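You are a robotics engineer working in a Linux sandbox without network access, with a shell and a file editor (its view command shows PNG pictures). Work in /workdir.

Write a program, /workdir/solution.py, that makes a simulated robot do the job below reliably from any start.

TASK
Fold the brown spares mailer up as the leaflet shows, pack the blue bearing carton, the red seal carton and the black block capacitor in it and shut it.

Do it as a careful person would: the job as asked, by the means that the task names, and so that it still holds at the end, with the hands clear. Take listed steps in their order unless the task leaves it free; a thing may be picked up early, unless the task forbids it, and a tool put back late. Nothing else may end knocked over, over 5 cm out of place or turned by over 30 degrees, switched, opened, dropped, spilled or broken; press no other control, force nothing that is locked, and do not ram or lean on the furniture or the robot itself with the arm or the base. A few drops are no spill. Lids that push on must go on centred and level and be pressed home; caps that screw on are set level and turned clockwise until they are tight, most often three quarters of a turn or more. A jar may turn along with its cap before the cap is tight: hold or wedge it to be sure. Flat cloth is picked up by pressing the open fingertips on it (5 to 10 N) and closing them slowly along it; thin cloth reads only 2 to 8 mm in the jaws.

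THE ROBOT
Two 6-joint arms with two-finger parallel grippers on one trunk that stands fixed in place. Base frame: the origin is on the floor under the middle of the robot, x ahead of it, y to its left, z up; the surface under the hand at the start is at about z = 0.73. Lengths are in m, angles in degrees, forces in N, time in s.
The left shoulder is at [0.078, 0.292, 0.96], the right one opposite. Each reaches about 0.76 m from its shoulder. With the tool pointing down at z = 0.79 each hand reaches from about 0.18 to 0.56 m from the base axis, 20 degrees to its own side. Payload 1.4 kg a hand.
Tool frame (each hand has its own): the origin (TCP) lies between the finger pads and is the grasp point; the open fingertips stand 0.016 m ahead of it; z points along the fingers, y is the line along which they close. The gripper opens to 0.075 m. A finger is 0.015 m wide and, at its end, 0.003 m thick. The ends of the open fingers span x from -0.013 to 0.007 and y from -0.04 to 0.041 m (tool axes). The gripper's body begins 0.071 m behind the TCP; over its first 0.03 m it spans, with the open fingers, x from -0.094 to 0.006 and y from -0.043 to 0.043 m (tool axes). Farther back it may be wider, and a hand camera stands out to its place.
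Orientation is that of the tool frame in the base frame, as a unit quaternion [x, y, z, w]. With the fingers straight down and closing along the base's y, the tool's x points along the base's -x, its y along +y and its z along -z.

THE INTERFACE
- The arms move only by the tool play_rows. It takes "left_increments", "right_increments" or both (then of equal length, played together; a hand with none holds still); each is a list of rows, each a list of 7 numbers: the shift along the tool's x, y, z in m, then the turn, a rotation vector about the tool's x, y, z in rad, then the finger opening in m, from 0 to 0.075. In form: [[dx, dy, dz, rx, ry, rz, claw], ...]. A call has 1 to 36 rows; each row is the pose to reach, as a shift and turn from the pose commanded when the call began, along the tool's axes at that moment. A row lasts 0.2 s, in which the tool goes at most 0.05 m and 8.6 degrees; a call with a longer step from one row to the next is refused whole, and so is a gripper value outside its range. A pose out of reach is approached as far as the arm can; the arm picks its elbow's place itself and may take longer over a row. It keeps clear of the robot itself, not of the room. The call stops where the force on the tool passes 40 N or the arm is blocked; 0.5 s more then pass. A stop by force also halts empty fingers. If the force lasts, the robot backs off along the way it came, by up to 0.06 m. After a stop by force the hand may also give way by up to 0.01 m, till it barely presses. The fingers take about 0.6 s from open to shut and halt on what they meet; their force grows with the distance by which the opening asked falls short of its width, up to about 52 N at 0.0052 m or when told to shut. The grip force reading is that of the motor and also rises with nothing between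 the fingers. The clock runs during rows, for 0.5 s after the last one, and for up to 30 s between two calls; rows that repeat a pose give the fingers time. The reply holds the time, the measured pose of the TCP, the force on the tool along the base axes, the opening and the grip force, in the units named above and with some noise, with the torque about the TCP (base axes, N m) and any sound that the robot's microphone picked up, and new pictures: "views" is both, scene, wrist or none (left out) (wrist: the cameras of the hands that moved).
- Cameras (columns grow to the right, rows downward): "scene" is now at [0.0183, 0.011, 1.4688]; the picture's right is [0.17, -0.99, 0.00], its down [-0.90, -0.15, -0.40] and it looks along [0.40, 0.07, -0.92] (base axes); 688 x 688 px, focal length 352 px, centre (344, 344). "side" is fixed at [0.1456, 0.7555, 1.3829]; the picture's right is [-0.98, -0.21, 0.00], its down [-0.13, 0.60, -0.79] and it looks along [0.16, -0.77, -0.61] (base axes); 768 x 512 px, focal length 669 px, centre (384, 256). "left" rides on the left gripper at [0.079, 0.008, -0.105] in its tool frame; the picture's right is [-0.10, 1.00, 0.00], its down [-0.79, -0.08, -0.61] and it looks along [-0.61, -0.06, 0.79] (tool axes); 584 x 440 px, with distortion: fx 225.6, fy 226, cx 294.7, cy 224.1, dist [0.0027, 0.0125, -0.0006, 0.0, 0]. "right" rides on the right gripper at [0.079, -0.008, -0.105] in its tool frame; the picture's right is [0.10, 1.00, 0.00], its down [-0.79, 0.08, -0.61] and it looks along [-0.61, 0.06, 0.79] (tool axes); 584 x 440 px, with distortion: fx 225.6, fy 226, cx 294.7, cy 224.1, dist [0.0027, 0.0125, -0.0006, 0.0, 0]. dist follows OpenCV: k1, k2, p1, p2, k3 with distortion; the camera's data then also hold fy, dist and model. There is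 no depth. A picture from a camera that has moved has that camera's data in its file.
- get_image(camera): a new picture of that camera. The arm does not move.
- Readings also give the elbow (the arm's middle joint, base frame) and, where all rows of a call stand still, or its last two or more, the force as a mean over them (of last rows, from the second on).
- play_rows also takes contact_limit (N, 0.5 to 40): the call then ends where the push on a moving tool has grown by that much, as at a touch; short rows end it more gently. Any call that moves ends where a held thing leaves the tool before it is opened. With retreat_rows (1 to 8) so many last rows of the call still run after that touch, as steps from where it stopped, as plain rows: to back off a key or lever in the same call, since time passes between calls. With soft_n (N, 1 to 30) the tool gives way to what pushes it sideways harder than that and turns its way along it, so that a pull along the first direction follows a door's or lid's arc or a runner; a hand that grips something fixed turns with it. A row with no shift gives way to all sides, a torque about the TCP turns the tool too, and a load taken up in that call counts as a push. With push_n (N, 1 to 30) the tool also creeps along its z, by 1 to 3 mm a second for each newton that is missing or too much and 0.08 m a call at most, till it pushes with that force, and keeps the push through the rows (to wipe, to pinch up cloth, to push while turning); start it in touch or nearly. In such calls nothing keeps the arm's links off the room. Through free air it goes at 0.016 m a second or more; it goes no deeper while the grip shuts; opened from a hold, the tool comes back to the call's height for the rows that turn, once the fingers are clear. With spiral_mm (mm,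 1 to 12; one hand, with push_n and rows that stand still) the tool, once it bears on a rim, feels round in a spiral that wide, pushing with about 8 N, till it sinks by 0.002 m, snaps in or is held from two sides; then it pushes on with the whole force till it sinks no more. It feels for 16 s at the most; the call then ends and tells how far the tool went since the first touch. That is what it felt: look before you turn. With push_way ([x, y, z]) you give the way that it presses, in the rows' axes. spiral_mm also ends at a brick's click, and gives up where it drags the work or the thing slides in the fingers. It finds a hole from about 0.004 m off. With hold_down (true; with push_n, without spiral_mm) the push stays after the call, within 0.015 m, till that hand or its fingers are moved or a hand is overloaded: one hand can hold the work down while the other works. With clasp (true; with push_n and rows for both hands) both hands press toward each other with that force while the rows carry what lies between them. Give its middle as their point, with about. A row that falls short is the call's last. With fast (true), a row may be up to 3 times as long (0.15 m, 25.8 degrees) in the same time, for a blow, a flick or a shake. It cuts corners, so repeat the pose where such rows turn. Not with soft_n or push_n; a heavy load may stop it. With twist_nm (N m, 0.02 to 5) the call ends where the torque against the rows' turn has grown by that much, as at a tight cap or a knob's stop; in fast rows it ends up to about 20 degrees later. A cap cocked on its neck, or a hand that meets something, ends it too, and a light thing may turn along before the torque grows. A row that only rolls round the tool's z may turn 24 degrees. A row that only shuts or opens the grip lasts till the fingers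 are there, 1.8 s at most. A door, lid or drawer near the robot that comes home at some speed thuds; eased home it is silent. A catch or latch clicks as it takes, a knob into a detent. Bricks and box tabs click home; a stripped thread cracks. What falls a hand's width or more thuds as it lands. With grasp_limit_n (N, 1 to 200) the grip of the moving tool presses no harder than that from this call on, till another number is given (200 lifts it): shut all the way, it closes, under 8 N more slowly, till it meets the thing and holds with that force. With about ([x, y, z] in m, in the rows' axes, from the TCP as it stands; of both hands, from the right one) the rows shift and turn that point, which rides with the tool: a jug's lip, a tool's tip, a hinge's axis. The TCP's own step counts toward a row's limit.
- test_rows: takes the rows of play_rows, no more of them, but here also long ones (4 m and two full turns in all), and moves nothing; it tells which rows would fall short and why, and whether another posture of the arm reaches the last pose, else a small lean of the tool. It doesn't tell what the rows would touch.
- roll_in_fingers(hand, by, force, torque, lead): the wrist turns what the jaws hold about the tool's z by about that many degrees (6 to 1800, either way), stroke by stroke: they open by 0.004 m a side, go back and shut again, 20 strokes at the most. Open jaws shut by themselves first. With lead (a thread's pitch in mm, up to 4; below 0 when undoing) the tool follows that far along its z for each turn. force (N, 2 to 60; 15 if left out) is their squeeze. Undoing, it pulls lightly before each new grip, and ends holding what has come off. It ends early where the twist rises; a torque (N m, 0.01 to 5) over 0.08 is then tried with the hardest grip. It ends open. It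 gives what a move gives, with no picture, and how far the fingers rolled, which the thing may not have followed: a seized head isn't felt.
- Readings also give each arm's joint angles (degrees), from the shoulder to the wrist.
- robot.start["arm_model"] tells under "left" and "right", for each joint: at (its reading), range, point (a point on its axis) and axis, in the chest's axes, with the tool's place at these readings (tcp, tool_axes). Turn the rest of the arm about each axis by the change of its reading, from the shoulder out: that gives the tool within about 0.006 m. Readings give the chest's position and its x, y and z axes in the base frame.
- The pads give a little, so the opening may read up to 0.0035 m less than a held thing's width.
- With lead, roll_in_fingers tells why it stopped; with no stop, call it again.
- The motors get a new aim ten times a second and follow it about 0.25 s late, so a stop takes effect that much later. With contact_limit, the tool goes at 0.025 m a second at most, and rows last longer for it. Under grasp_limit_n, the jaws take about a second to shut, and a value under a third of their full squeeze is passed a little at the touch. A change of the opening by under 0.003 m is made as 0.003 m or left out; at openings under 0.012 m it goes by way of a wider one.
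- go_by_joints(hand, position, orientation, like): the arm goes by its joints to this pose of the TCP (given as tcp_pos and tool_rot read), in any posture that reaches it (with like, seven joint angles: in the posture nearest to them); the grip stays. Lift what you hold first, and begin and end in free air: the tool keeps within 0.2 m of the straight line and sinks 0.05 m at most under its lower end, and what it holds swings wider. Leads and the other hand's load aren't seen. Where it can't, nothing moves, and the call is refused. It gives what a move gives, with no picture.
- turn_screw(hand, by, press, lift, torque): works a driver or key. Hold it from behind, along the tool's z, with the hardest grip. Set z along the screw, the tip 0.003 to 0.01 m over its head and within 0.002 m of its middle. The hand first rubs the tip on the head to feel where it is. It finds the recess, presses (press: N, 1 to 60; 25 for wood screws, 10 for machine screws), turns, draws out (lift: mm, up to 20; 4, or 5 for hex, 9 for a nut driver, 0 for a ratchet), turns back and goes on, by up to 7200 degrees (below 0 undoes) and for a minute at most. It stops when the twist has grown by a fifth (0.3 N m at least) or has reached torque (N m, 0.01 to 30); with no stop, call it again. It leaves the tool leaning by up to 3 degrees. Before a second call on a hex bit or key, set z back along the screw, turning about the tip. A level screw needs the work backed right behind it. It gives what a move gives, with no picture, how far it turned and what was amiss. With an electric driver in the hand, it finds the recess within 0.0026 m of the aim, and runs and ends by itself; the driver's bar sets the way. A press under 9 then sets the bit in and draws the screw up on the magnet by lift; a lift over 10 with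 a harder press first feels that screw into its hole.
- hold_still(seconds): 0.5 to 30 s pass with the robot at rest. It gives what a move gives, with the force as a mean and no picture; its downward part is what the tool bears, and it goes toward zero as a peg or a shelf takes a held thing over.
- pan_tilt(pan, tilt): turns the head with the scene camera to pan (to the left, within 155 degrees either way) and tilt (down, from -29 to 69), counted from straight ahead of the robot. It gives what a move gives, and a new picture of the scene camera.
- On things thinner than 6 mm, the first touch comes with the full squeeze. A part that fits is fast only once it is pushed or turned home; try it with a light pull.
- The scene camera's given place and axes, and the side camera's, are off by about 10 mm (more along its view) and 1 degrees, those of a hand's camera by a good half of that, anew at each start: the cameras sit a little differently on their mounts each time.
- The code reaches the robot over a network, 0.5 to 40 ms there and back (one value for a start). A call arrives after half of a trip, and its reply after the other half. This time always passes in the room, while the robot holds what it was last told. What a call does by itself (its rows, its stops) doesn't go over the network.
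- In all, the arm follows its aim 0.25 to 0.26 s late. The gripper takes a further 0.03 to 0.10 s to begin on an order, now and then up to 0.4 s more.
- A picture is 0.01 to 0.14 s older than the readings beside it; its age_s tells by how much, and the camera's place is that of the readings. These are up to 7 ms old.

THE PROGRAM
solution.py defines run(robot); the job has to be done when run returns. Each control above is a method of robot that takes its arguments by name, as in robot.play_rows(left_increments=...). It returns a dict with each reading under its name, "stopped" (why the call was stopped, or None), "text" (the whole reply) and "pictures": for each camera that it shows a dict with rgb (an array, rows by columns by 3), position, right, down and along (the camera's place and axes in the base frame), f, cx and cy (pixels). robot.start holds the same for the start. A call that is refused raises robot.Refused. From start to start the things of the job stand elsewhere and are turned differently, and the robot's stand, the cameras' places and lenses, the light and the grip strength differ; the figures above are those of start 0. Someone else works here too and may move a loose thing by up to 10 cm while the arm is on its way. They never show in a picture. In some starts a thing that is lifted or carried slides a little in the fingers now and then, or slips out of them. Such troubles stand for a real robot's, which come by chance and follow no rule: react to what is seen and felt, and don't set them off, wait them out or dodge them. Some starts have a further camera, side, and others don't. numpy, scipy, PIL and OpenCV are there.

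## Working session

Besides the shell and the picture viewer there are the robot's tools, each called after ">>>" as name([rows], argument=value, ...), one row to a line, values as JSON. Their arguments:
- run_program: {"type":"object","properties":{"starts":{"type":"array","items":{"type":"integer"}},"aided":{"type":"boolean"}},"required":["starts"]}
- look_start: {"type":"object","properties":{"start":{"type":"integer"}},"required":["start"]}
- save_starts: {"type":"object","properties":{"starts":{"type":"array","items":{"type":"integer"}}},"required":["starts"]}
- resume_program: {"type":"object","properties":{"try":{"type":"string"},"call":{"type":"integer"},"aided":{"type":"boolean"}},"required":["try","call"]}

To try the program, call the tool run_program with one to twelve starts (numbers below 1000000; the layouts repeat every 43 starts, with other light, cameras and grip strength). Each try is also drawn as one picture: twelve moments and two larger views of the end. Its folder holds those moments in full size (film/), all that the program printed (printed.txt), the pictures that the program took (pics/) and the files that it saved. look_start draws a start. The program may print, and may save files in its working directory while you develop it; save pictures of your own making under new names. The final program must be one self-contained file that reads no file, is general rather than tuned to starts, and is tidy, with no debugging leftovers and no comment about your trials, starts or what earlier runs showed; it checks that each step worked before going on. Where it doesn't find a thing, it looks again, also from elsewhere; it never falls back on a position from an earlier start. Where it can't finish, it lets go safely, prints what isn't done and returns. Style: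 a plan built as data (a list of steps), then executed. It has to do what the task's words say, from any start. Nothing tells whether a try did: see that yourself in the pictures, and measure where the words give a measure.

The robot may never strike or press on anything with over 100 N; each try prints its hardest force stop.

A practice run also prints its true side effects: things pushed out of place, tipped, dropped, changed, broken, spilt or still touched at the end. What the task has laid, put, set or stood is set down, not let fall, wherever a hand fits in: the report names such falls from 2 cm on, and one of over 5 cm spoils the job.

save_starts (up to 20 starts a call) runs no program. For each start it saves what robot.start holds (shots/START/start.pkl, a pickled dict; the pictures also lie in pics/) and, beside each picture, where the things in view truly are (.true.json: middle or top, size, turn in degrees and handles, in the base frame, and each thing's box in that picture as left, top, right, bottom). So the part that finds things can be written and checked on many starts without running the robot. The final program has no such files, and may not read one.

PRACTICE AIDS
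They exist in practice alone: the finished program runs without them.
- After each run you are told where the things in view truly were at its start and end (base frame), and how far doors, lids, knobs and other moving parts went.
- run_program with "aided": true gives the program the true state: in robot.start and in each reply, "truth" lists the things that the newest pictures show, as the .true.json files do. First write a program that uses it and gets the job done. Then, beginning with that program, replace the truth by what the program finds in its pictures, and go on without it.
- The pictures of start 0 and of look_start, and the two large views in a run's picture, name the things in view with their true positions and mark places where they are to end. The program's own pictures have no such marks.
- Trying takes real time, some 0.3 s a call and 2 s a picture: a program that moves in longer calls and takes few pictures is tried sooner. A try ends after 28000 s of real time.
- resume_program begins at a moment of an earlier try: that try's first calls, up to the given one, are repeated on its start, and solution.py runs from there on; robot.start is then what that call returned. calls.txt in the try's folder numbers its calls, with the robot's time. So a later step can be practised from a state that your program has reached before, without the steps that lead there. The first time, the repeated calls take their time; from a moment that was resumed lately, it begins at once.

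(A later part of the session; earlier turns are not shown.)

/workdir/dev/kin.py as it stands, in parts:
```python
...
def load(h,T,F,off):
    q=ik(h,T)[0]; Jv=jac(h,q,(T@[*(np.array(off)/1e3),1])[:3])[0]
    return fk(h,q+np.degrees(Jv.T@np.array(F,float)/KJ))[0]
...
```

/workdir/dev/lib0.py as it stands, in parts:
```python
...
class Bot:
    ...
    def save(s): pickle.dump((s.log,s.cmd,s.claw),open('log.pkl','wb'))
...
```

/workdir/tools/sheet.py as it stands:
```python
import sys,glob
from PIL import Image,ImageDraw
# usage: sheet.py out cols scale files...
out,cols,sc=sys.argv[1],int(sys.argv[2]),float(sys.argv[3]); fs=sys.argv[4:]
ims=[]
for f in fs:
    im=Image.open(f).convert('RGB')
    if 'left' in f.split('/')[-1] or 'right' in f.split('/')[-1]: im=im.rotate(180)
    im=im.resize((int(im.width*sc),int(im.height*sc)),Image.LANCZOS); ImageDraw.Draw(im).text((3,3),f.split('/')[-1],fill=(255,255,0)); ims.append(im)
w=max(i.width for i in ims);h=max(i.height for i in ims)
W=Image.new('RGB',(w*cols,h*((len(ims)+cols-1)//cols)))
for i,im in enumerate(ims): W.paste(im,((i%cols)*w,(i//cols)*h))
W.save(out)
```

```bash
cd /workdir; cat dev/e9.py dev/e12.py; cat tools/sim.py tools/formed.py
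```

```text
def Rb(lean,tilt,side): return rx(tilt)@ry(side*lean)@frame((0,0,-1),(side,0,0))
def at(B,p,R,off): return B@pose(R,np.array(p)/1e3-R@np.array(off)/1e3)
def run(robot):
    b=Bot(robot); B=b.box()
    def fw(): return b.truth.get('m front wall',{}).get('now')
    def mf(h): return np.round(B[:3,:3].T@b.r.get(h+'_mean force',b.r[h+'_force']),1)
    def pt(h,s): return ((inv(B)@b.meas(h)@[.0065,s*b.r[h+'_opening']/2,.016,1])[:3]*1e3).round(1)
    def st(*a): print(*a,'wall',fw(),'O',pt('left',-1),'I',pt('left',1),'F',mf('left'),'op',b.r['left_opening'],b.r['left_finger_force'])
    b.move(left=(tip_pose(DOWN,[.3,.25,.9]),0.075),right=(tip_pose(DOWN,[.3,-.25,.9]),0.025),views='scene')
    X=-76; mid=(6.5,0,16); Rl=lambda t:Rb(22,t,-1)
    def U(a,t,r=48,d=0): return at(B,(78,-51.6-r*cosd(a)-(1.5+d)*sind(a),1.5+r*sind(a)-(1.5+d)*cosd(a)),Rb(28,t,1),(0,12.5,16))
    Ur=lambda y,z:at(B,(78,y,z),Rb(28,30,1),(6.5,12.5,16))
    b.move(left=[at(B,(X,-81,40),Rl(2.3),mid),at(B,(X,-81,8),Rl(2.3),mid)],right=[Ur(-135,60),Ur(-130,15)])
    b.move(left=[at(B,(X,-80,0),Rl(2.3),mid),load('left',at(B,(X,-80,-1),Rl(2.3),mid),(0,0,-18),mid)],right=[Ur(-130,8),Ur(-130,0)],v=.02,hold=3,views='both'); st('down'); print('R',pt('right',1),mf('right')); zr=pt('right',1)[2]; b.move(right=Ur(-130,zr+2))
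    M=b.meas('left'); I0=pt('left',1)
    b.move(left=load('left',M,(0,0,-20),(6.5,18,16)),v=.03,hold=2); st('shift')
    b.move(left=(None,0.0),hold=6,grasp_limit_n=9); st('squeeze')
    RM=B[:3,:3].T@M[:3,:3]
    def I(t,op): off=(6.5,op/2,16); return load('left',at(B,pt('left',1)*[1,1,0]+[0,0,I0[2]],rx(-t)@RM,off),(0,0,-18),off)
    for t in (1,5,9.5):
        b.move(left=I(t,b.r['left_opening']*1e3),w=15,hold=3,views='both' if t>8 else 'scene'); st(t)
    if fw()<5: b.save(); return
    B=b.box()
    b.move(right=[Ur(-124,zr+2.5),Ur(-109,zr+2.5)],v=.03,hold=2,views='both'); print('under',pt('right',1),mf('right'),fw())
    Fa=lambda T,a,N=2,F=3:press('right',T,B[:3,:3]@[0,N*cosd(a)+F*sind(a),F*cosd(a)-N*sind(a)])
    b.move(right=Fa(U(18,30,57),18,3,2),v=.03,hold=2,views='both'); print('lift',pt('right',1),mf('right'),fw())
    if fw()<13: b.save(); return
    b.move(left=(I(4,75),.075),grasp_limit_n=200,hold=2,views='scene'); st('open')
    for a,r in ((30,55),(45,48),(60,45)):
        b.move(right=[Fa(U(a-8,30,r+3),a-8),Fa(U(a,30,r),a)],v=.04,hold=3,views='both'); o=[a,fw(),mf('right')]
        b.move(right=U(max(a-28,12),30,r+5),v=.04,hold=3,views='scene'); print(*o,'|',fw(),mf('right'))
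    b.move(right=Fa(U(65,25,45),65),v=.04,hold=1,views='scene'); st('held')
    def P(a,F=8): return load('left',at(B,(X,-51.6,3),Rl(90-a),mid),(0,0,-F),mid)
    b.move(left=(P(80,10),0.03),v=.03,hold=1); b.move(right=[(U(65,25,50),.06),U(65,25,90),Ur(-120,150)],views='scene'); st('R away')
    b.move(left=(None,0.0),hold=3,views='both'); st('pinch')
    for a in (90,105,120,135):
        b.move(left=[(P(a),0.0)],hold=3,views='both'); st(a)
        b.move(left=P(a-25),hold=3,views='scene'); st(' back'); b.move(left=(pose(p=(0,0,.012))@b.cmd['left'],.04),hold=3,views='scene'); print('  rest',fw())
        b.move(left=(None,0.),hold=3)
    b.move(left=(None,.05),hold=3); b.call('hold_still',seconds=10); b.call('get_image',camera='scene'); print('later',fw()); b.angles()
    b.save()
def Rb(lean,tilt,side): return rx(tilt)@ry(side*lean)@frame((0,0,-1),(side,0,0))
def at(B,p,R,off): return B@pose(R,np.array(p)/1e3-R@np.array(off)/1e3)
def run(robot):
    b=resumed(robot,'022_start29',9); B=b.box(); S={'left':-1,'right':1}
    def fw(): return b.truth.get('m front wall',{}).get('now')
    def mf(h): return np.round(B[:3,:3].T@b.r.get(h+'_mean force',b.r[h+'_force']),1)
    def pt(h,s): return ((inv(B)@b.meas(h)@[.0065,s*b.r[h+'_opening']/2,.016,1])[:3]*1e3).round(1)
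    def st(h,*a): print(h[0],*a,'wall',fw(),'O',pt(h,S[h]),'I',pt(h,-S[h]),'F',mf(h),'op',b.r[h+'_opening'],b.r[h+'_finger_force'],'box',b.truth['m']['centre'],b.truth['m']['yaw'],b.truth['m']['tilt'])
    def I(h,p,t,op,P):
        off=(6.5,-S[h]*op/2,16); return load(h,at(B,p,Rb(22 if h=='left' else 28,-t,S[h]),off),(0,0,-P),off)
    r='right'; l='left'
    b.move(right=[(pose(p=(0,0,.03))@b.cmd[r],.075),I(r,(78,-45,30),-2,75,0),I(r,(78,-45,10),-2,75,0)],grasp_limit_n=200)
    b.move(right=[I(r,(78,-45,2),-1,75,0),I(r,(78,-45,1),-1,75,16)],v=.02,hold=2,views='scene'); st(r,'down'); z0=pt(r,-1)[2]
    b.move(right=(None,0.),hold=2,grasp_limit_n=9,views='both'); st(r,'squeeze')
    b.move(left=[(None,.075)],grasp_limit_n=200); b.move(left=I(l,(-76,-45,60),0,75,0),views='scene'); st(r,'L off')
    p=pt(r,-1)*[1,1,0]+[0,0,z0]
    for t in (10,20,30,10,40,15,50,25):
        b.move(right=I(r,p,t,b.r['right_opening']*1e3,18),w=20,hold=3,views='both' if t in(30,50) else 'scene'); st(r,t)
        if fw()<3: b.save(); return
    b.move(right=(None,.075),grasp_limit_n=200,hold=2,views='both'); st(r,'open')
    b.save()
"""local stand-in for the robot and the mailer, from measured figures"""
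exec(open('/workdir/tools/search.py').read())
Q0=np.array([0,0,13.76,-13.76,90,0])
PARTS={'f':('front wall','base',(0,-51.6,0),(-1,0,0),180),'b':('back wall','base',(0,51.6,0),(1,0,0),180),'lid':('lid','b',(0,114.5,0),(1,0,0),164),'tuck':('tuck flap','lid',(0,214,0),(1,0,0),155)}
for k,sx,n in(('l',-1,'left'),('r',1,'right')):
    a=(0,-sx,0)
    PARTS.update({'ef'+k:(n+' front ear','f',(sx*90,0,0),a,57),'eb'+k:(n+' back ear','b',(sx*90,0,0),a,57),'w'+k:(n+' lid wing','lid',(sx*82.2,0,0),a,91),
     'o'+k:(n+' outer wall','base',(sx*93.3,0,0),a,103),'t'+k:(n+' wall top','o'+k,(sx*156.3,0,0),a,98),'i'+k:(n+' inner wall','t'+k,(sx*163.1,0,0),a,96)})
def vec(v): return ' '.join(f'{x:.6g}' for x in np.ravel(v))
class Sim:
    class Refused(Exception): pass
    guard=True
    def __init__(s,B,A={},seed=0,err=0,items=(),rest=None,mu=.8,kc=1.43):
        rng=s.rng=np.random.default_rng(seed); meshes=[]
        def geom(n,v,**kw):
            meshes.append(f'<mesh name="{n}" vertex="{vec(v/1e3)}"/>'); return f'<geom name="{n}" type="mesh" mesh="{n}" '+' '.join(f'{k}="{x}"' for k,x in kw.items())+'/>'
        arms=''
        for h,sg in SIGN.items():
            H=h[0].upper(); c=dict(contype=2 if sg>0 else 4,conaffinity=1+(4 if sg>0 else 2),mass=.01,friction='.5 .005 .0001')
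            J=lambda i,ax:f'<joint name="{H}{i}" axis="{vec(ax)}" stiffness="{KJ[i]}" damping="{KJ[i]*.09}" armature="{KJ[i]*.003}" frictionloss="{(.5,.5,.5,.04,.04,.03)[i]}"/><inertial pos="0 0 0" mass=".2" diaginertia="1e-4 1e-4 1e-4"/>'
            fing=''.join(f'<body gravcomp="1"><joint name="{H}f{p}" type="slide" axis="0 {t} 0" armature="2" damping="150"/>'+''.join(geom(f'{H}.f{p}{i}',v*[1,t,1],**{**c,'friction':f'{mu} .004 .0001','condim':4}) for i,v in enumerate(FING))+'</body>' for p,t in(('p',1),('m',-1)))
            arms+=f'<body pos=".06 {.3*sg} .96" gravcomp="1">{J(0,(0,0,-sg))}<body pos=".02 0 0" gravcomp="1">{J(1,(0,1,0))}<body pos="0 0 .264" gravcomp="1">{J(2,(0,1,0))}{geom(H+".fore",ARM["fore"],**c)}<body pos="0 0 .2523" gravcomp="1">{J(3,(0,1,0))}'+''.join(geom(H+'.'+k,v+[0,0,73.9],**c) for k,v in L4.items())+f'<body pos="0 0 .0739" gravcomp="1">{J(4,(-sg,0,0))}<body gravcomp="1">{J(5,(0,0,-sg))}<body name="{H}" pos=".0442 0 .1663" gravcomp="1">'+''.join(geom(H+'.'+k,v,**c) for k,v in HAND.items())+fing+'</body>'*7
        M=mailer(np.eye(4)); M['base']=(M['base'][0]*[91.8/93.3,1,1],0)
        for k in 'lr': M['i'+k]=(np.clip(M['i'+k][0],-221.5,221.5),0)
        card=dict(density=150,friction='.28 .005 .0001',contype=1,conaffinity=1)
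        def tree(k):
            o=geom('M.'+k,M[k][0],**card)
            for n,(_,par,p,ax,w) in PARTS.items():
                if par==k: o+=f'<body name="{n}"><joint name="{n}" pos="{vec(np.array(p)/1e3)}" axis="{vec(ax)}" stiffness="{kc*w/1e3}" damping="{kc*w/1e3*.03}" armature="2e-5" range="-60 182"/>{tree(n)}</body>'
            return o
        its=''.join(f'<body name="{n}" pos="{p[0]} {p[1]} {.73+z[2]/2}" euler="0 0 {a}"><freejoint/><geom name="I.{n}" type="box" size="{vec(np.array(z)/2)}" mass=".04" friction=".5 .005 .0001"/></body>' for n,p,a,z in items)
        ex=''.join(f'<exclude body1="o{k}" body2="i{k}"/>' for k in 'lr')
        body=f'<body name="base"><freejoint name="box"/>{tree("base")}</body>'+its+arms+geom('beam',BEAM[0],contype=0,conaffinity=7)
        s.m=m=mujoco.MjModel.from_xml_string(f'<mujoco><option timestep=".002" integrator="implicitfast" cone="elliptic" impratio="50"><flag multiccd="enable"/></option><default><geom solref=".005 1" solimp=".95 .99 .001"/></default><asset>{"".join(meshes)}</asset><worldbody><geom name="table" type="plane" size="2 2 1" pos="0 0 .73" friction=".45 .005 .0001" conaffinity="7"/>{body}</worldbody><contact>{ex}</contact><equality>'+''.join(f'<joint joint1="{H}fp" joint2="{H}fm"/>' for H in 'LR')+'</equality></mujoco>')
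        s.d=d=mujoco.MjData(m); ad=lambda n:m.joint(n).qposadr[0]
        d.qpos[:7]=[*(B[:3,3]+[0,0,.0015]),*np.roll(Rot.from_matrix(B[:3,:3]).as_quat(),1)]
        s.ci=np.array([ad(k) for k in PARTS]); d.qpos[s.ci]=m.qpos_spring[s.ci]=np.radians([A.get(k,0) for k in PARTS])
        s.ji={h:np.array([ad(f'{h[0].upper()}{i}') for i in range(6)]) for h in SIGN}; s.fi={h:[m.joint(h[0].upper()+'f'+p) for p in 'pm'] for h in SIGN}
        s.E={h:pose(Rot.from_rotvec(np.radians(rng.normal(0,2*err,3))).as_matrix(),rng.normal(0,.002*err,3)*[1,1,.7]) for h in SIGN}
        s.cmd={h:tip_pose(DOWN,[.28,.25*g,.95]) for h,g in SIGN.items()}; s.claw={h:.075 for h in SIGN}; s.aim=dict(s.claw); s.lim={h:52 for h in SIGN}; s.items=items
        for h in SIGN:
            s.set(h,s.cmd[h]); d.qpos[s.ji[h]]=m.qpos_spring[s.ji[h]]
            for j in s.fi[h]: d.qpos[j.qposadr[0]]=.0375
        s.gn=[m.geom(i).name for i in range(m.ngeom)]; s.touch={}; s.hi=np.degrees(d.qpos[s.ci]); s.film=[]; s.F={h:np.zeros(3) for h in SIGN}; s.peak=0; s.latch={}; s.near={}
        mujoco.mj_forward(m,d); s.start=s.reply()
    def set(s,h,T):
        q=ik(h,T@s.E[h])[0]; s.m.qpos_spring[s.ji[h]]=np.radians(np.clip(q,LO,HI)-Q0)
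    def tool(s,h): b=s.d.body(h[0].upper()); return pose(b.xmat.reshape(3,3),b.xpos)
    def op(s,h): return sum(s.d.qpos[j.qposadr[0]] for j in s.fi[h])
    def ang(s): return dict(zip(PARTS,np.degrees(s.d.qpos[s.ci])))
    def box(s): b=s.d.body('base'); return pose(b.xmat.reshape(3,3),b.xpos)@pose(p=(0,0,-.0015))
    def tick(s):
        m,d=s.m,s.d
        for _ in range(5):
            for h in SIGN:
                s.aim[h]+=np.clip(s.claw[h]-s.aim[h],-.0005,.0005); f=np.clip(1e4*((s.aim[h] or -.003)-s.op(h)),-s.lim[h],40)
                if s.op(h)<=0: f=max(f,-2e4*s.op(h))
                for j in s.fi[h]: d.qfrc_applied[j.dofadr[0]]=f
            mujoco.mj_step(m,d,2)
        q=d.qpos[s.ci]; p=m.qpos_spring[s.ci]; y=np.radians(14.5); s.hi=np.maximum(s.hi,np.degrees(q))
        m.qpos_spring[s.ci]=np.where(q<p-y*1.5,p-.62*(p-y*1.5-q)*.2,np.maximum(p,np.minimum(.62*(q-y),.52*q)))
        f6=np.zeros(6); F={h:np.zeros(3) for h in SIGN}; acc={}
        for i,c in enumerate(d.contact[:d.ncon]):
            a,b=s.gn[c.geom1],s.gn[c.geom2]
            if a[:2] not in('L.','R.') and b[:2] not in('L.','R.'): continue
            mujoco.mj_contactForce(m,d,i,f6); f=c.frame.reshape(3,3).T@f6[:3]; k=tuple(sorted((a,b),key=lambda n:n[:2] not in('L.','R.'))); acc[k]=acc.get(k,0)+f6[0]
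            for h in SIGN: H=h[0].upper()+'.'; F[h]+=f*((b[:2]==H)-(a[:2]==H))
        for k,f in acc.items(): s.touch[k]=max(s.touch.get(k,0),f)
        for h in SIGN: s.F[h]=.7*s.F[h]+.3*F[h]; s.peak=max(s.peak,np.linalg.norm(s.F[h]))
    def reply(s,stopped=None,**ex):
        r=dict(t=round(s.d.time,1),stopped=stopped,pictures={},**ex); B=s.box()
        for h in SIGN:
            T=s.tool(h)@inv(s.E[h]); r.update({h+'_tcp_pos':list(T[:3,3]),h+'_tool_rot':list(Rot.from_matrix(T[:3,:3]).as_quat()),h+'_opening':round(max(s.op(h),0),4),h+'_force':list((s.F[h]+s.rng.normal(0,.6,3)).round(1)),h+'_finger_force':round(-s.d.qfrc_applied[s.fi[h][0].dofadr[0]],1)})
        yaw=lambda R:round(np.degrees(np.arctan2(R[1,0],R[0,0])))
        r['truth']=[dict(name='m',centre=list((B[:3,3]+[0,0,.001]).round(3)),yaw=yaw(B),tilt=round(np.degrees(np.arccos(min(B[2,2],1)))))]+[dict(name='m '+PARTS[k][0],now=round(a,1)) for k,a in s.ang().items()]+[dict(name=n,centre=list(s.d.body(n).xpos.round(3)),yaw=yaw(s.d.body(n).xmat.reshape(3,3)),size=z) for n,_,_,z in s.items]
        return r
    def wait(s,t):
        for _ in range(int(t/.02)): s.tick()
    def hold_still(s,seconds): s.wait(seconds); return s.reply()
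    def get_image(s,camera): return s.reply()
    def pan_tilt(s,pan,tilt): return s.reply()
    def play_rows(s,left_increments=None,right_increments=None,grasp_limit_n=None,views=None):
        R={h:r for h,r in(('left',left_increments),('right',right_increments)) if r}; C={h:s.cmd[h] for h in R}; prev={h:np.zeros(6) for h in R}
        for h in R:
            if grasp_limit_n: s.lim[h]=min(52,grasp_limit_n)
        P=lambda h,v:C[h]@pose(Rot.from_rotvec(v[3:]).as_matrix(),v[:3])
        for i in range(len(next(iter(R.values())))):
            row={h:np.array(R[h][i][:6]) for h in R}; shut=False
            for h in R:
                if margin(h,P(h,row[h]))<-1: s.wait(.5); return s.reply(**{h+' hand out of reach':f'row {i+1} {ik(h,P(h,row[h]))}'})
                shut|=abs(s.claw[h]-R[h][i][6])>.002 and np.allclose(row[h],prev[h],atol=1e-6); s.claw[h]=R[h][i][6]
            for k in range(1,11):
                for h in R: s.cmd[h]=P(h,prev[h]+(row[h]-prev[h])*k/10); s.set(h,s.cmd[h])
                s.tick()
                if max(np.linalg.norm(s.F[h]) for h in R)>40 and k==10:
                    for h in R: s.cmd[h]=s.tool(h)@inv(s.E[h]); s.set(h,s.cmd[h])
                    s.wait(.5); return s.reply('force')
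            if shut: s.wait(.8)
            if s.guard:
                for k,x in gaps(world(*[(s.cmd[h],s.op(h)) for h in SIGN]),.008).items():
                    if k[1]=='beam' or (k[1][:2]=='R.' and x<.002): s.near[k]=min(s.near.get(k,9),x)
            prev=row
        s.wait(.5); return s.reply()
    def parts(s):
        out={}; m,d=s.m,s.d
        for i,n in enumerate(s.gn):
            if n in('table','beam') or n.endswith('fore'): continue
            k=m.geom_dataid[i]; v=m.mesh_vert[m.mesh_vertadr[k]:m.mesh_vertadr[k]+m.mesh_vertnum[k]] if k>=0 else boxv(*[(-z,z) for z in m.geom_size[i]])
            out[n]=(v*1e3,pose(d.geom_xmat[i].reshape(3,3).copy(),d.geom_xpos[i].copy()))
        return out
    def snap(s): s.film.append((s.parts(),s.box()))
    def sheet(s,eye=(.35,-.5,.4),cols=4,size=(400,330),f=750,at=(0,.02,.07),last=12):
        save([draw(p,(B0@[*eye,1])[:3],(B0@[*at,1])[:3],size,f) for p,B in s.film[-last:] for B0 in[pose(rz(-90),[*B[:2,3],.73])]],cols)
    def hits(s,lim=.5):
        o=' '.join(f'{a}|{b[2:] if b[:2]=="M." else b}:{f:.0f}' for (a,b),f in sorted(s.touch.items()) if f>lim); o+=''.join(f' NEAR {a}|{b}:{x*1e3:.0f}' for (a,b),x in s.near.items()); s.near={}; s.touch={}; return o
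exec(open('/workdir/tools/sim.py').read()); Bot.save=lambda s:None; exec(open('/workdir/dev/st.py').read())
def formed(B=BX(.385),err=0,seed=0,items=None,**A):
    A0=dict(f=90,b=90,efl=90,efr=90,ebl=90,ebr=90,ol=90,tl=86,il=94,tr=86,ir=94); A0['or']=90
    its=[(n,(B@[x,0,0,1])[:2],0,z) for n,x,z in(('blue',-.049,(.044,.044,.017)),('red',0,(.038,.038,.02)),('cap',.047,(.032,.048,.019)))]
    its=items or its
    S=Sim(B,{**A0,**A},err=err,seed=seed,items=its)
    for k in A0: j=S.m.joint(k); S.m.jnt_stiffness[j.id]=30; S.m.dof_damping[j.dofadr[0]]=.2; S.m.dof_armature[j.dofadr[0]]=.002
    for n,*_ in its: S.d.qpos[S.m.jnt_qposadr[S.m.body(n).jntadr[0]]+2]+=0 if items else .0032
    S.wait(.3); S.start=S.reply(); return S
```

```bash
cd /workdir; for r in 022 023 024 025 026; do echo == $r; cut -c1-200 runs/${r}_*/printed.txt | head -24; done; ls runs | head -40 | tr '\n' ' '; cat dev/e13.py | head -40
```

```text
== 022
down wall 0.0 O [ -77.7 -119.2   -2.2] I [-78.3 -44.6  -0.5] F [-1.9  2.2 22. ] op 0.0746 0.0
R [  78.5 -129.8    3. ] [  8.8 -15.9  30.1]
shift wall 0.0 O [ -78.8 -122.    -2.6] I [-80.4 -47.5  -2.3] F [-1.3  3.6 20.7] op 0.0746 0.1
squeeze wall 0.0 O [ -78.3 -120.2   -2.3] I [-79.5 -50.2  -2.5] F [-1.6  0.1 22.8] op 0.07 6.3
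1 wall 0.0 O [ -78.3 -120.5   -1.5] I [-79.3 -53.8  -1.8] F [ 0.3  0.4 15.7] op 0.0667 6.3
5 wall 3.2 O [ -79.4 -119.3    2.3] I [-80.8 -52.7  -1.6] F [-0.3 -1.6 16.7] op 0.0667 6.3
9.5 wall 8.6 O [ -79.3 -118.2    8.5] I [-80.6 -52.1  -0.9] F [-0.1 -2.1 18.2] op 0.0667 5.2
under [  78.7 -111.1    4.8] [ 0.2 -1.1  0.7] 8.6
lift [  82.5 -106.4   13.7] [-1.  -2.5 -3.7] 8.8
== 023
bear [  83.3 -109.     9.9] [-1.6 -1.4 -3. ] 8.7
open wall 7.6 O [ -82.6 -124.7    8.2] I [-82.9 -51.4  -2.9] F [-1.1 -0.9 25.3] op 0.0742 0.1
lift [ 82.6 -95.3  24.6] [-0.1  0.3 -0.6] 0.2
== 024
start wall 8.6 tip [  78.9 -111.1    4.6] [ 0.2 -1.2  1. ] tilt 0
bear wall 8.6 tip [  79.  -109.9    5.1] [ 0.2 -2.  -0.4] tilt 0
open wall 8.2 O [ -82.4 -125.9    8.2] I [-82.5 -52.5  -3. ] F [-0.8 -1.3 24.7] op 0.0742 0.1
-108 7 6 wall 7.5 tip [  82.3 -101.2   10.4] [ 0.2 -1.8 -2.5] tilt 0
-104 12 7 wall 0.5 tip [ 76.  -84.9  24. ] [-0.3 -0.3 -0.6] tilt 0
== 025
r down wall 8.5 O [  79.9 -123.1    0.9] I [ 80.2 -48.5   1.5] F [ 1.4 -2.2 22.4] op 0.0746 0.1 box [0.418, -0.002, 0.731] -88.0 0
r squeeze wall 8.7 O [  79.8 -117.8    0.4] I [ 80.  -50.5   1.4] F [ 1.7 -2.4 21.9] op 0.0673 10.3 box [0.418, -0.002, 0.731] -88.0 0
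r L off wall 8.7 O [  79.9 -117.9    0.5] I [ 80.1 -50.6   1.5] F [ 2.9 -3.2 23.8] op 0.0673 10.1 box [0.418, -0.002, 0.731] -88.0 0
r 10 wall 20.1 O [  81.5 -114.7   12.8] I [ 81.7 -48.9   2.1] F [ 0.1 -1.3 19.6] op 0.0667 7.7 box [0.418, -0.002, 0.731] -88.0 0
r 20 wall 31.4 O [  81.5 -109.5   23.6] I [ 81.5 -47.8   2.3] F [ 0.2 -0.2 20.1] op 0.0653 7.9 box [0.418, -0.002, 0.731] -88.0 0
r 30 wall 42.5 O [  81.6 -103.5   33. ] I [ 81.4 -47.5   1.9] F [ 0.2  0.2 19.9] op 0.064 5.4 box [0.418, -0.002, 0.731] -88.0 0
r 10 wall 21.3 O [  80.  -115.2   13.7] I [ 80.  -51.6   1.8] F [ 1.4 -0.2 22.8] op 0.0647 10.3 box [0.418, -0.002, 0.732] -88.0 0
r 40 wall 50.5 O [ 81.5 -97.1  39.8] I [ 81.1 -52.6   2.8] F [-0.3  0.7 17.6] op 0.0578 17.9 box [0.419, -0.002, 0.731] -88.0 0
r 15 wall 26.3 O [  80.1 -111.4   18.8] I [ 80.  -55.9   2.8] F [ 1.3 -0.2 23.4] op 0.0578 9.7 box [0.42, -0.002, 0.732] -88.0 0
STOP stopped in row 8 (right hand): the force on the tool passed its limit at 47 N (the readings are from after the stop); the commanded pose is now the measured one []
r 50 wall 57.9 O [ 73.6 -90.4  49.4] I [ 74.5 -51.8   6.9] F [ 0.4 -0.4  4.5] op 0.0574 4.8 box [0.426, 0.001, 0.732] -92.0 0
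r 25 wall 36.1 O [  78.6 -104.3   27.6] I [ 77.5 -53.6   3. ] F [-1.1  0.1 24.9] op 0.0564 5.3 box [0.421, 0.003, 0.732] -88.0 0
r open wall 23.8 O [  79.6 -115.6   34.5] I [ 78.6 -49.6   1.3] F [ 0.2 -0.4 27.2] op 0.0739 0.1 box [0.421, 0.003, 0.732] -88.0 0
== 026
l down wall 23.8 I [-79.3 -48.9  -2.4] F [-1.7 -2.1 22.3] op 0.0746 0.1 [0.423, 0.004, 0.732] -88.0 0
l 24 wall 49.9 I [-78.7 -54.5   0.4] F [-1.1  0.6 27.5] op 0.0561 7.4 [0.421, 0.004, 0.732] -88.0 0
r sq wall 49.9 I [ 84.4 -50.5  -3.6] F [ 3.3 -2.6 29.9] op 0.07 6.1 [0.421, 0.003, 0.731] -88.0 0
r L off wall 26.1 I [ 84.  -51.6  -3.5] F [ 4.2 -2.7 30.5] op 0.0667 5.6 [0.42, 0.003, 0.732] -88.0 0
r grip 20 wall 44.4 I [ 84.1 -58.3  -3.5] F [ 3.6 -1.6 28.9] op 0.0469 9.8 [0.419, 0.003, 0.732] -88.0 0
r grip 200 wall 82.2 I [ 82.5 -63.3  -1.8] F [ 3.8  0.9 24.9] op 0.0023 53.9 [0.419, 0.003, 0.732] -89.0 0
STOP stopped in row 1 (right hand): the force on the tool passed its limit at 51 N (the readings are from after the stop); the commanded pose is now the measured one []
r open wall 41.5 I [ 78.6 -56.6   3.3] F [ 3.5 -3.6 28.7] op 0.0647 0.2 [0.419, 0.004, 0.732] -89.0 0
r pinch wall 89.8 I [ 36.4 -57.    0.4] F [-4.4 -1.3 20.8] op 0.0023 54.0 [0.417, 0.004, 0.731] -89.0 0
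r 90 wall 90.0 I [ 36.4 -57.2   0.4] F [-3.6 -1.4 20.6] op 0.002 54.2 [0.417, 0.004, 0.731] -89.0 0
r   at 90 wall 90.1 I [ 36.4 -57.2   0.4] F [-3.8 -1.4 20.5] op 0.002 53.6 [0.417, 0.004, 0.731] -89.0 0
  rest 49.7
r 105 wall 103.2 I [ 36.6 -54.7   0.8] F [-1.9 -1.9 18.9] op 0.0023 53.9 [0.419, 0.004, 0.731] -89.0 0
r   at 90 wall 90.0 I [ 36.3 -55.5   1.5] F [-4.3 -0.4 20. ] op 0.002 53.8 [0.419, 0.004, 0.732] -89.0 0
  rest 54.6
r 120 wall 108.9 I [ 35.6 -43.7  -0.9] F [-3.8 -6.4 30.9] op 0.0026 54.4 [0.434, 0.007, 0.731] -91.0 0
r   at 90 wall 86.4 I [ 34.3 -46.6   1.3] F [-2.5  1.4 19.6] op 0.002 53.9 [0.43, 0.005, 0.732] -89.0 0
  rest 58.7
STOP stopped in row 7 (right hand): the force on the tool passed its limit at 42 N (the readings are from after the stop); the commanded pose is now the measured one []
r 130 wall 105.8 I [ 43.4 -53.2  11.1] F [-0.3 -2.6 16.2] op 0.0026 53.6 [0.421, 0.003, 0.736] -88.0 5
STOP stopped in row 3 (right hand): the force on the tool passed its limit at 40 N (the readings are from after the stop); the commanded pose is now the measured one []
r   at 90 wall 105.4 I [ 41.2 -53.5   6.2] F [ 1.3 -0.8  4.1] op 0.0023 53.9 [0.421, 0.003, 0.733] -88.0 2
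  rest 59.6
  >> right hand out of reach, approached as far as the arm can row 6 (row 6: joint 4 at its end (1 is at the shoulder); short by 0.003 m and 3.0 degrees)
004_start5 005_start5 006_start9 007_start9 008_start29 009_start29 010_start29 011_start29 012_start29 013_start29 014_start0 015_start29 016_start29 017_start29 018_start29 019_start29 020_start29 021_start29 022_start29 023_start29 024_start29 025_start29 026_start29 027_start29 028_start29 029_start29 030_start29 031_start29 032_start29 033_start29 034_start29 035_start29 036_start29 037_start29 038_start29 039_start29 040_start29 041_start29 042_start29 043_start29 def Rb(lean,tilt,side): return rx(tilt)@ry(side*lean)@frame((0,0,-1),(side,0,0))
def at(B,p,R,off): return B@pose(R,np.array(p)/1e3-R@np.array(off)/1e3)
def run(robot):
    b=resumed(robot,'025_start29',23); B=b.box(); S={'left':-1,'right':1}; LEAN={'left':22,'right':28}
    def fw(): return b.truth.get('m front wall',{}).get('now')
    def mf(h): return np.round(B[:3,:3].T@b.r.get(h+'_mean force',b.r[h+'_force']),1)
    def pt(h,s): return ((inv(B)@b.meas(h)@[.0065,s*b.r[h+'_opening']/2,.016,1])[:3]*1e3).round(1)
    def st(h,*a): print(h[0],*a,'wall',fw(),'I',pt(h,-S[h]),'F',mf(h),'op',b.r[h+'_opening'],b.r[h+'_finger_force'],b.truth['m']['centre'],b.truth['m']['yaw'],b.truth['m']['tilt'])
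    def I(h,p,t,op,P):
        off=(6.5,-S[h]*op/2,16); return load(h,at(B,p,Rb(LEAN[h],-t,S[h]),off),(0,0,-P),off)
    r='right'; l='left'
    b.move(right=[I(r,(78,-47,10),5,75,0),I(r,(78,-45,10),-1,75,0)],left=I(l,(-76,-45,10),0,75,0))
    b.move(left=[I(l,(-76,-45,1),0,75,0),I(l,(-76,-45,-1),0,75,16)],v=.02,hold=2,views='scene'); st(l,'down'); z0=pt(l,1)[2]
    b.move(left=(None,0.),hold=2,grasp_limit_n=9); p=pt(l,1)*[1,1,0]+[0,0,z0]
    b.move(left=I(l,p,24,b.r['left_opening']*1e3,18),w=20,hold=2,views='scene'); st(l,24)
    b.move(right=[I(r,(78,-45,2),-1,75,0),I(r,(78,-45,1),-1,75,16)],v=.02,hold=2)
    b.move(right=(None,0.),hold=2,grasp_limit_n=9,views='scene'); st(r,'sq')
    b.move(left=[(None,.075)],grasp_limit_n=200); b.move(left=[I(l,(-76,-45,90),10,75,0),tip_pose(DOWN,[.3,.25,.9])],views='scene'); st(r,'L off')
    for g in (20,200):
        b.move(right=(None,0.),hold=4,grasp_limit_n=g,views='scene'); st(r,'grip',g)
    if b.r['right_opening']>.01: b.save(); return
    b.move(right=(None,.075),hold=2,views='scene'); st(r,'open')
    LEAN[r]=0
    b.move(right=[pose(p=(0,0,.08))@b.cmd[r],I(r,(30,-45,85),0,75,0),I(r,(30,-45,8),0,75,0)])
    def P(a,F=10,op=3): return I(r,(30,-51.6+1.5*sind(a)-3*cosd(a)*(a>90),3),a-90,op,F)
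    b.move(right=I(r,(30,-48,2),0,75,12),v=.03)
    b.move(right=[(I(r,(30,-48,2),0,o,12),o/1e3) for o in (60,45,30,15,3)]+[(P(90),0)],v=.04,hold=3,views='scene'); st(r,'pinch')
    for a in (90,105,120,130,140,150):
        b.move(right=[(P(a),0.0)],hold=3,views='both'); st(r,a)
        b.move(right=P(90),hold=3,views='scene'); st(r,'  at 90')
        b.move(right=(I(r,(30,-25,12),0,75,0),.075),hold=3,views='scene'); print('  rest',fw())
        b.move(right=[(I(r,(30,-48,2),0,75,8),.075),(P(90),0.)],v=.04,hold=3)
    b.move(right=(I(r,(30,-15,12),0,75,0),.075),hold=3); b.call('hold_still',seconds=20); b.call('get_image',camera='scene'); print('later',fw()); b.angles()
    b.save()
```

```bash
cd /workdir; python - <<'E'
from PIL import Image,ImageDraw
W=Image.new('RGB',(1720,1376))
for i,s in enumerate([0,2,4,7,11,13,17,19,22,25,28,31,33,35,37,38,40,41,42,9]):
    im=Image.open(f'shots/{s}/pics/000_scene.png').resize((344,344),Image.LANCZOS)
    ImageDraw.Draw(im).text((3,3),str(s),fill=(255,255,0)); W.paste(im,((i%5)*344,(i//5)*344))
W.save('/tmp/a.png')
E
```

```text
(no output)
```

View /tmp/a.png

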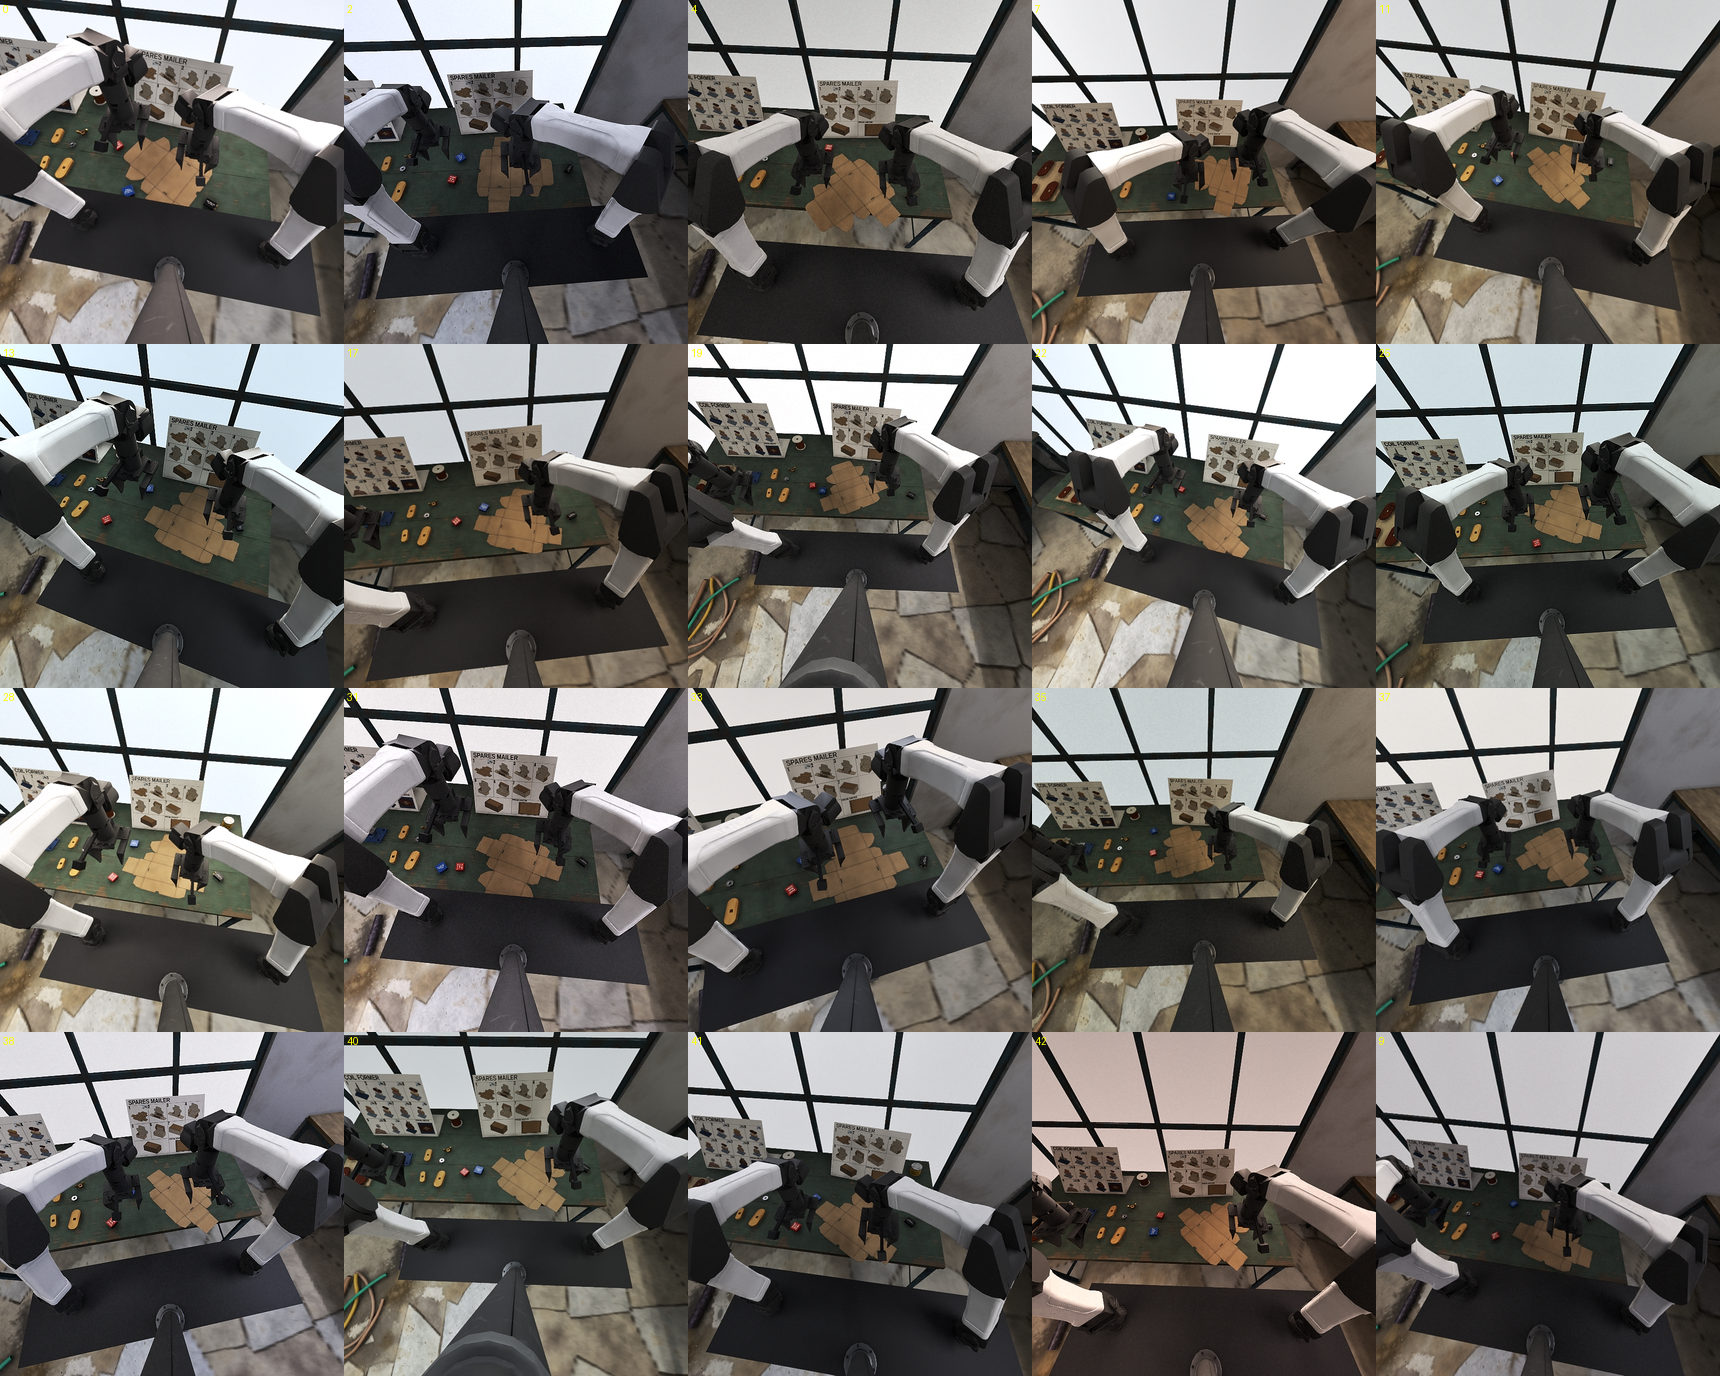

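```bash
cd /workdir; ls runs/034_start29/pics | grep -c png; ls runs/04[34]_start29/pics | grep -v json | tr '\n' ' '; cat shots/7/pics/000_scene.json; cat shots/7/pics/000_left.json; python - <<'E'
import pickle,glob
for s in range(43):
    d=pickle.load(open(f'/workdir/shots/{s}/start.pkl','rb')); p=d['pictures']
    if s<1: print(p['scene'].keys(),p['left'].keys())
    print(s,p['scene']['rgb'].shape[:2],round(p['scene']['f']),[round(x,2) for x in p['scene']['position']],p['scene'].get('dist'),p['left']['rgb'].shape[:2],round(p['left']['f']),p['left'].get('dist'),'side' in p, d['head pan, tilt'])
E
python tools/sheet.py /tmp/a.png 2 1.3 shots/7/pics/000_left.png shots/7/pics/000_right.png shots/29/pics/000_left.png shots/42/pics/000_right.png
```

```text
26
runs/043_start29/pics: 159_scene.png 160_scene.png 162_scene.png 164_scene.png 166_scene.png 168_scene.png 171_scene.png 174_scene.png 178_scene.png 183_scene.png 185_scene.png 187_scene.png 189_scene.png 191_scene.png 194_scene.png 197_scene.png 200_scene.png 202_scene.png 204_scene.png 207_scene.png 210_scene.png 212_scene.png 214_scene.png 217_scene.png 221_scene.png 223_scene.png 226_scene.png 228_scene.png 230_scene.png 232_scene.png 235_scene.png 237_scene.png 240_scene.png 242_scene.png 244_scene.png 246_scene.png 249_scene.png  runs/044_start29/pics: 238_scene.png 240_scene.png 242_scene.png 244_scene.png 248_scene.png 250_scene.png 253_scene.png 255_scene.png 257_scene.png 259_scene.png 261_scene.png 263_scene.png 265_scene.png 269_scene.png {"position": [0.0288, -0.0034, 1.4771], "right": [-0.046, -0.9989, 0.0], "down": [-0.8605, 0.0396, -0.508], "along": [0.5074, -0.0234, -0.8614], "f": 263.1, "cx": 344.0, "cy": 344.0, "age_s": 0.031}{"position": [0.191, 0.0499, 1.0472], "right": [0.1006, 0.9949, -0.0035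], "down": [0.7873, -0.0775, 0.6118], "along": [0.6084, -0.0642, -0.7911], "f": 225.6, "cx": 294.7, "cy": 224.1, "fy": 226.0, "dist": [0.0027, 0.0125, -0.0006, 0.0, 0], "model": "radial", "age_s": 0.048}dict_keys(['position', 'right', 'down', 'along', 'f', 'cx', 'cy', 'age_s', 'rgb']) dict_keys(['position', 'right', 'down', 'along', 'f', 'cx', 'cy', 'fy', 'dist', 'model', 'age_s', 'rgb'])
0 (688, 688) 352 [np.float64(0.02), np.float64(0.01), np.float64(1.47)] None (440, 584) 226 [ 0.0027  0.0125 -0.0006  0.      0.    ] True [9.8, 66.3]
1 (688, 688) 325 [np.float64(0.04), np.float64(-0.01), np.float64(1.49)] None (440, 584) 226 [ 0.0027  0.0125 -0.0006  0.      0.    ] True [-8.2, 52.6]
2 (688, 688) 315 [np.float64(0.02), np.float64(-0.0), np.float64(1.47)] None (440, 584) 226 [ 0.0027  0.0125 -0.0006  0.      0.    ] True [-3.6, 63.3]
3 (688, 688) 336 [np.float64(0.03), np.float64(-0.01), np.float64(1.47)] None (440, 584) 226 [ 0.0027  0.0125 -0.0006  0.      0.    ] True [-10.1, 61.3]
4 (688, 688) 353 [np.float64(0.03), np.float64(0.01), np.float64(1.48)] None (440, 584) 226 [ 0.0027  0.0125 -0.0006  0.      0.    ] True [4.3, 55.6]
5 (688, 688) 358 [np.float64(0.03), np.float64(-0.0), np.float64(1.47)] None (440, 584) 226 [ 0.0027  0.0125 -0.0006  0.      0.    ] True [-0.2, 61.8]
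6 (688, 688) 283 [np.float64(0.03), np.float64(-0.01), np.float64(1.48)] None (440, 584) 226 [ 0.0027  0.0125 -0.0006  0.      0.    ] True [-8.9, 60.6]
7 (688, 688) 263 [np.float64(0.03), np.float64(-0.0), np.float64(1.48)] None (440, 584) 226 [ 0.0027  0.0125 -0.0006  0.      0.    ] True [-2.6, 59.5]
8 (688, 688) 294 [np.float64(0.03), np.float64(0.01), np.float64(1.48)] None (440, 584) 226 [ 0.0027  0.0125 -0.0006  0.      0.    ] True [10.3, 55.5]
9 (688, 688) 275 [np.float64(0.04), np.float64(0.01), np.float64(1.48)] None (440, 584) 226 [ 0.0027  0.0125 -0.0006  0.      0.    ] True [8.7, 53.9]
10 (688, 688) 290 [np.float64(0.03), np.float64(0.01), np.float64(1.47)] None (440, 584) 226 [ 0.0027  0.0125 -0.0006  0.      0.    ] True [4.1, 62.0]
11 (688, 688) 293 [np.float64(0.02), np.float64(0.01), np.float64(1.47)] None (440, 584) 226 [ 0.0027  0.0125 -0.0006  0.      0.    ] True [10.8, 61.8]
12 (688, 688) 348 [np.float64(0.02), np.float64(-0.01), np.float64(1.47)] None (440, 584) 226 [ 0.0027  0.0125 -0.0006  0.      0.    ] True [-10.2, 64.0]
13 (688, 688) 338 [np.float64(0.02), np.float64(0.02), np.float64(1.48)] None (440, 584) 226 [ 0.0027  0.0125 -0.0006  0.      0.    ] True [16.8, 61.0]
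14 (688, 688) 341 [np.float64(0.02), np.float64(0.01), np.float64(1.47)] None (440, 584) 226 [ 0.0027  0.0125 -0.0006  0.      0.    ] True [8.0, 63.5]
15 (688, 688) 307 [np.float64(0.03), np.float64(-0.01), np.float64(1.48)] None (440, 584) 226 [ 0.0027  0.0125 -0.0006  0.      0.    ] True [-9.2, 57.7]
16 (688, 688) 318 [np.float64(0.03), np.float64(-0.01), np.float64(1.47)] None (440, 584) 226 [ 0.0027  0.0125 -0.0006  0.      0.    ] True [-9.2, 61.4]
17 (688, 688) 315 [np.float64(0.03), np.float64(-0.01), np.float64(1.48)] None (440, 584) 226 [ 0.0027  0.0125 -0.0006  0.      0.    ] True [-4.9, 58.1]
18 (688, 688) 262 [np.float64(0.03), np.float64(0.02), np.float64(1.48)] None (440, 584) 226 [ 0.0027  0.0125 -0.0006  0.      0.    ] True [11.5, 54.3]
19 (688, 688) 257 [np.float64(0.02), np.float64(0.0), np.float64(1.47)] None (440, 584) 226 [ 0.0027  0.0125 -0.0006  0.      0.    ] True [3.2, 68.8]
20 (688, 688) 304 [np.float64(0.02), np.float64(0.02), np.float64(1.47)] None (440, 584) 226 [ 0.0027  0.0125 -0.0006  0.      0.    ] True [19.3, 65.9]
21 (688, 688) 330 [np.float64(0.01), np.float64(-0.02), np.float64(1.47)] None (440, 584) 226 [ 0.0027  0.0125 -0.0006  0.      0.    ] True [-17.0, 68.9]
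22 (688, 688) 261 [np.float64(0.02), np.float64(0.02), np.float64(1.47)] None (440, 584) 226 [ 0.0027  0.0125 -0.0006  0.      0.    ] True [14.9, 63.0]
23 (688, 688) 321 [np.float64(0.02), np.float64(-0.02), np.float64(1.48)] None (440, 584) 226 [ 0.0027  0.0125 -0.0006  0.      0.    ] True [-19.2, 60.3]
24 (688, 688) 261 [np.float64(0.03), np.float64(0.01), np.float64(1.48)] None (440, 584) 226 [ 0.0027  0.0125 -0.0006  0.      0.    ] True [6.5, 61.1]
25 (688, 688) 295 [np.float64(0.03), np.float64(-0.0), np.float64(1.48)] None (440, 584) 226 [ 0.0027  0.0125 -0.0006  0.      0.    ] True [-3.8, 61.0]
26 (688, 688) 340 [np.float64(0.03), np.float64(-0.0), np.float64(1.48)] None (440, 584) 226 [ 0.0027  0.0125 -0.0006  0.      0.    ] True [-3.6, 58.5]
27 (688, 688) 305 [np.float64(0.02), np.float64(0.0), np.float64(1.47)] None (440, 584) 226 [ 0.0027  0.0125 -0.0006  0.      0.    ] True [0.6, 62.9]
28 (688, 688) 308 [np.float64(0.03), np.float64(0.01), np.float64(1.48)] None (440, 584) 226 [ 0.0027  0.0125 -0.0006  0.      0.    ] True [9.3, 58.7]
29 (688, 688) 296 [np.float64(0.03), np.float64(-0.0), np.float64(1.48)] None (440, 584) 226 [ 0.0027  0.0125 -0.0006  0.      0.    ] True [-3.5, 56.6]
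30 (688, 688) 296 [np.float64(0.03), np.float64(0.03), np.float64(1.48)] None (440, 584) 226 [ 0.0027  0.0125 -0.0006  0.      0.    ] True [21.2, 57.6]
31 (688, 688) 320 [np.float64(0.02), np.float64(0.01), np.float64(1.47)] None (440, 584) 226 [ 0.0027  0.0125 -0.0006  0.      0.    ] True [5.7, 64.0]
32 (688, 688) 270 [np.float64(0.03), np.float64(-0.01), np.float64(1.48)] None (440, 584) 226 [ 0.0027  0.0125 -0.0006  0.      0.    ] True [-9.7, 58.3]
33 (688, 688) 348 [np.float64(0.02), np.float64(-0.02), np.float64(1.47)] None (440, 584) 226 [ 0.0027  0.0125 -0.0006  0.      0.    ] True [-15.2, 64.4]
34 (688, 688) 286 [np.float64(0.02), np.float64(0.0), np.float64(1.47)] None (440, 584) 226 [ 0.0027  0.0125 -0.0006  0.      0.    ] True [0.7, 64.5]
35 (688, 688) 263 [np.float64(0.03), np.float64(-0.0), np.float64(1.47)] None (440, 584) 226 [ 0.0027  0.0125 -0.0006  0.      0.    ] True [-1.9, 61.5]
36 (688, 688) 358 [np.float64(0.03), np.float64(-0.0), np.float64(1.48)] None (440, 584) 226 [ 0.0027  0.0125 -0.0006  0.      0.    ] True [-0.3, 56.1]
37 (688, 688) 299 [np.float64(0.03), np.float64(-0.01), np.float64(1.48)] None (440, 584) 226 [ 0.0027  0.0125 -0.0006  0.      0.    ] True [-6.5, 58.7]
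38 (688, 688) 326 [np.float64(0.03), np.float64(-0.01), np.float64(1.48)] None (440, 584) 226 [ 0.0027  0.0125 -0.0006  0.      0.    ] True [-10.6, 61.0]
39 (688, 688) 338 [np.float64(0.03), np.float64(-0.01), np.float64(1.47)] None (440, 584) 226 [ 0.0027  0.0125 -0.0006  0.      0.    ] True [-6.5, 61.8]
40 (688, 688) 297 [np.float64(0.02), np.float64(0.0), np.float64(1.47)] None (440, 584) 226 [ 0.0027  0.0125 -0.0006  0.      0.    ] True [2.0, 68.8]
41 (688, 688) 346 [np.float64(0.04), np.float64(0.01), np.float64(1.48)] None (440, 584) 226 [ 0.0027  0.0125 -0.0006  0.      0.    ] True [7.6, 53.7]
42 (688, 688) 294 [np.float64(0.04), np.float64(0.0), np.float64(1.49)] None (440, 584) 226 [ 0.0027  0.0125 -0.0006  0.      0.    ] True [1.8, 49.6]
```

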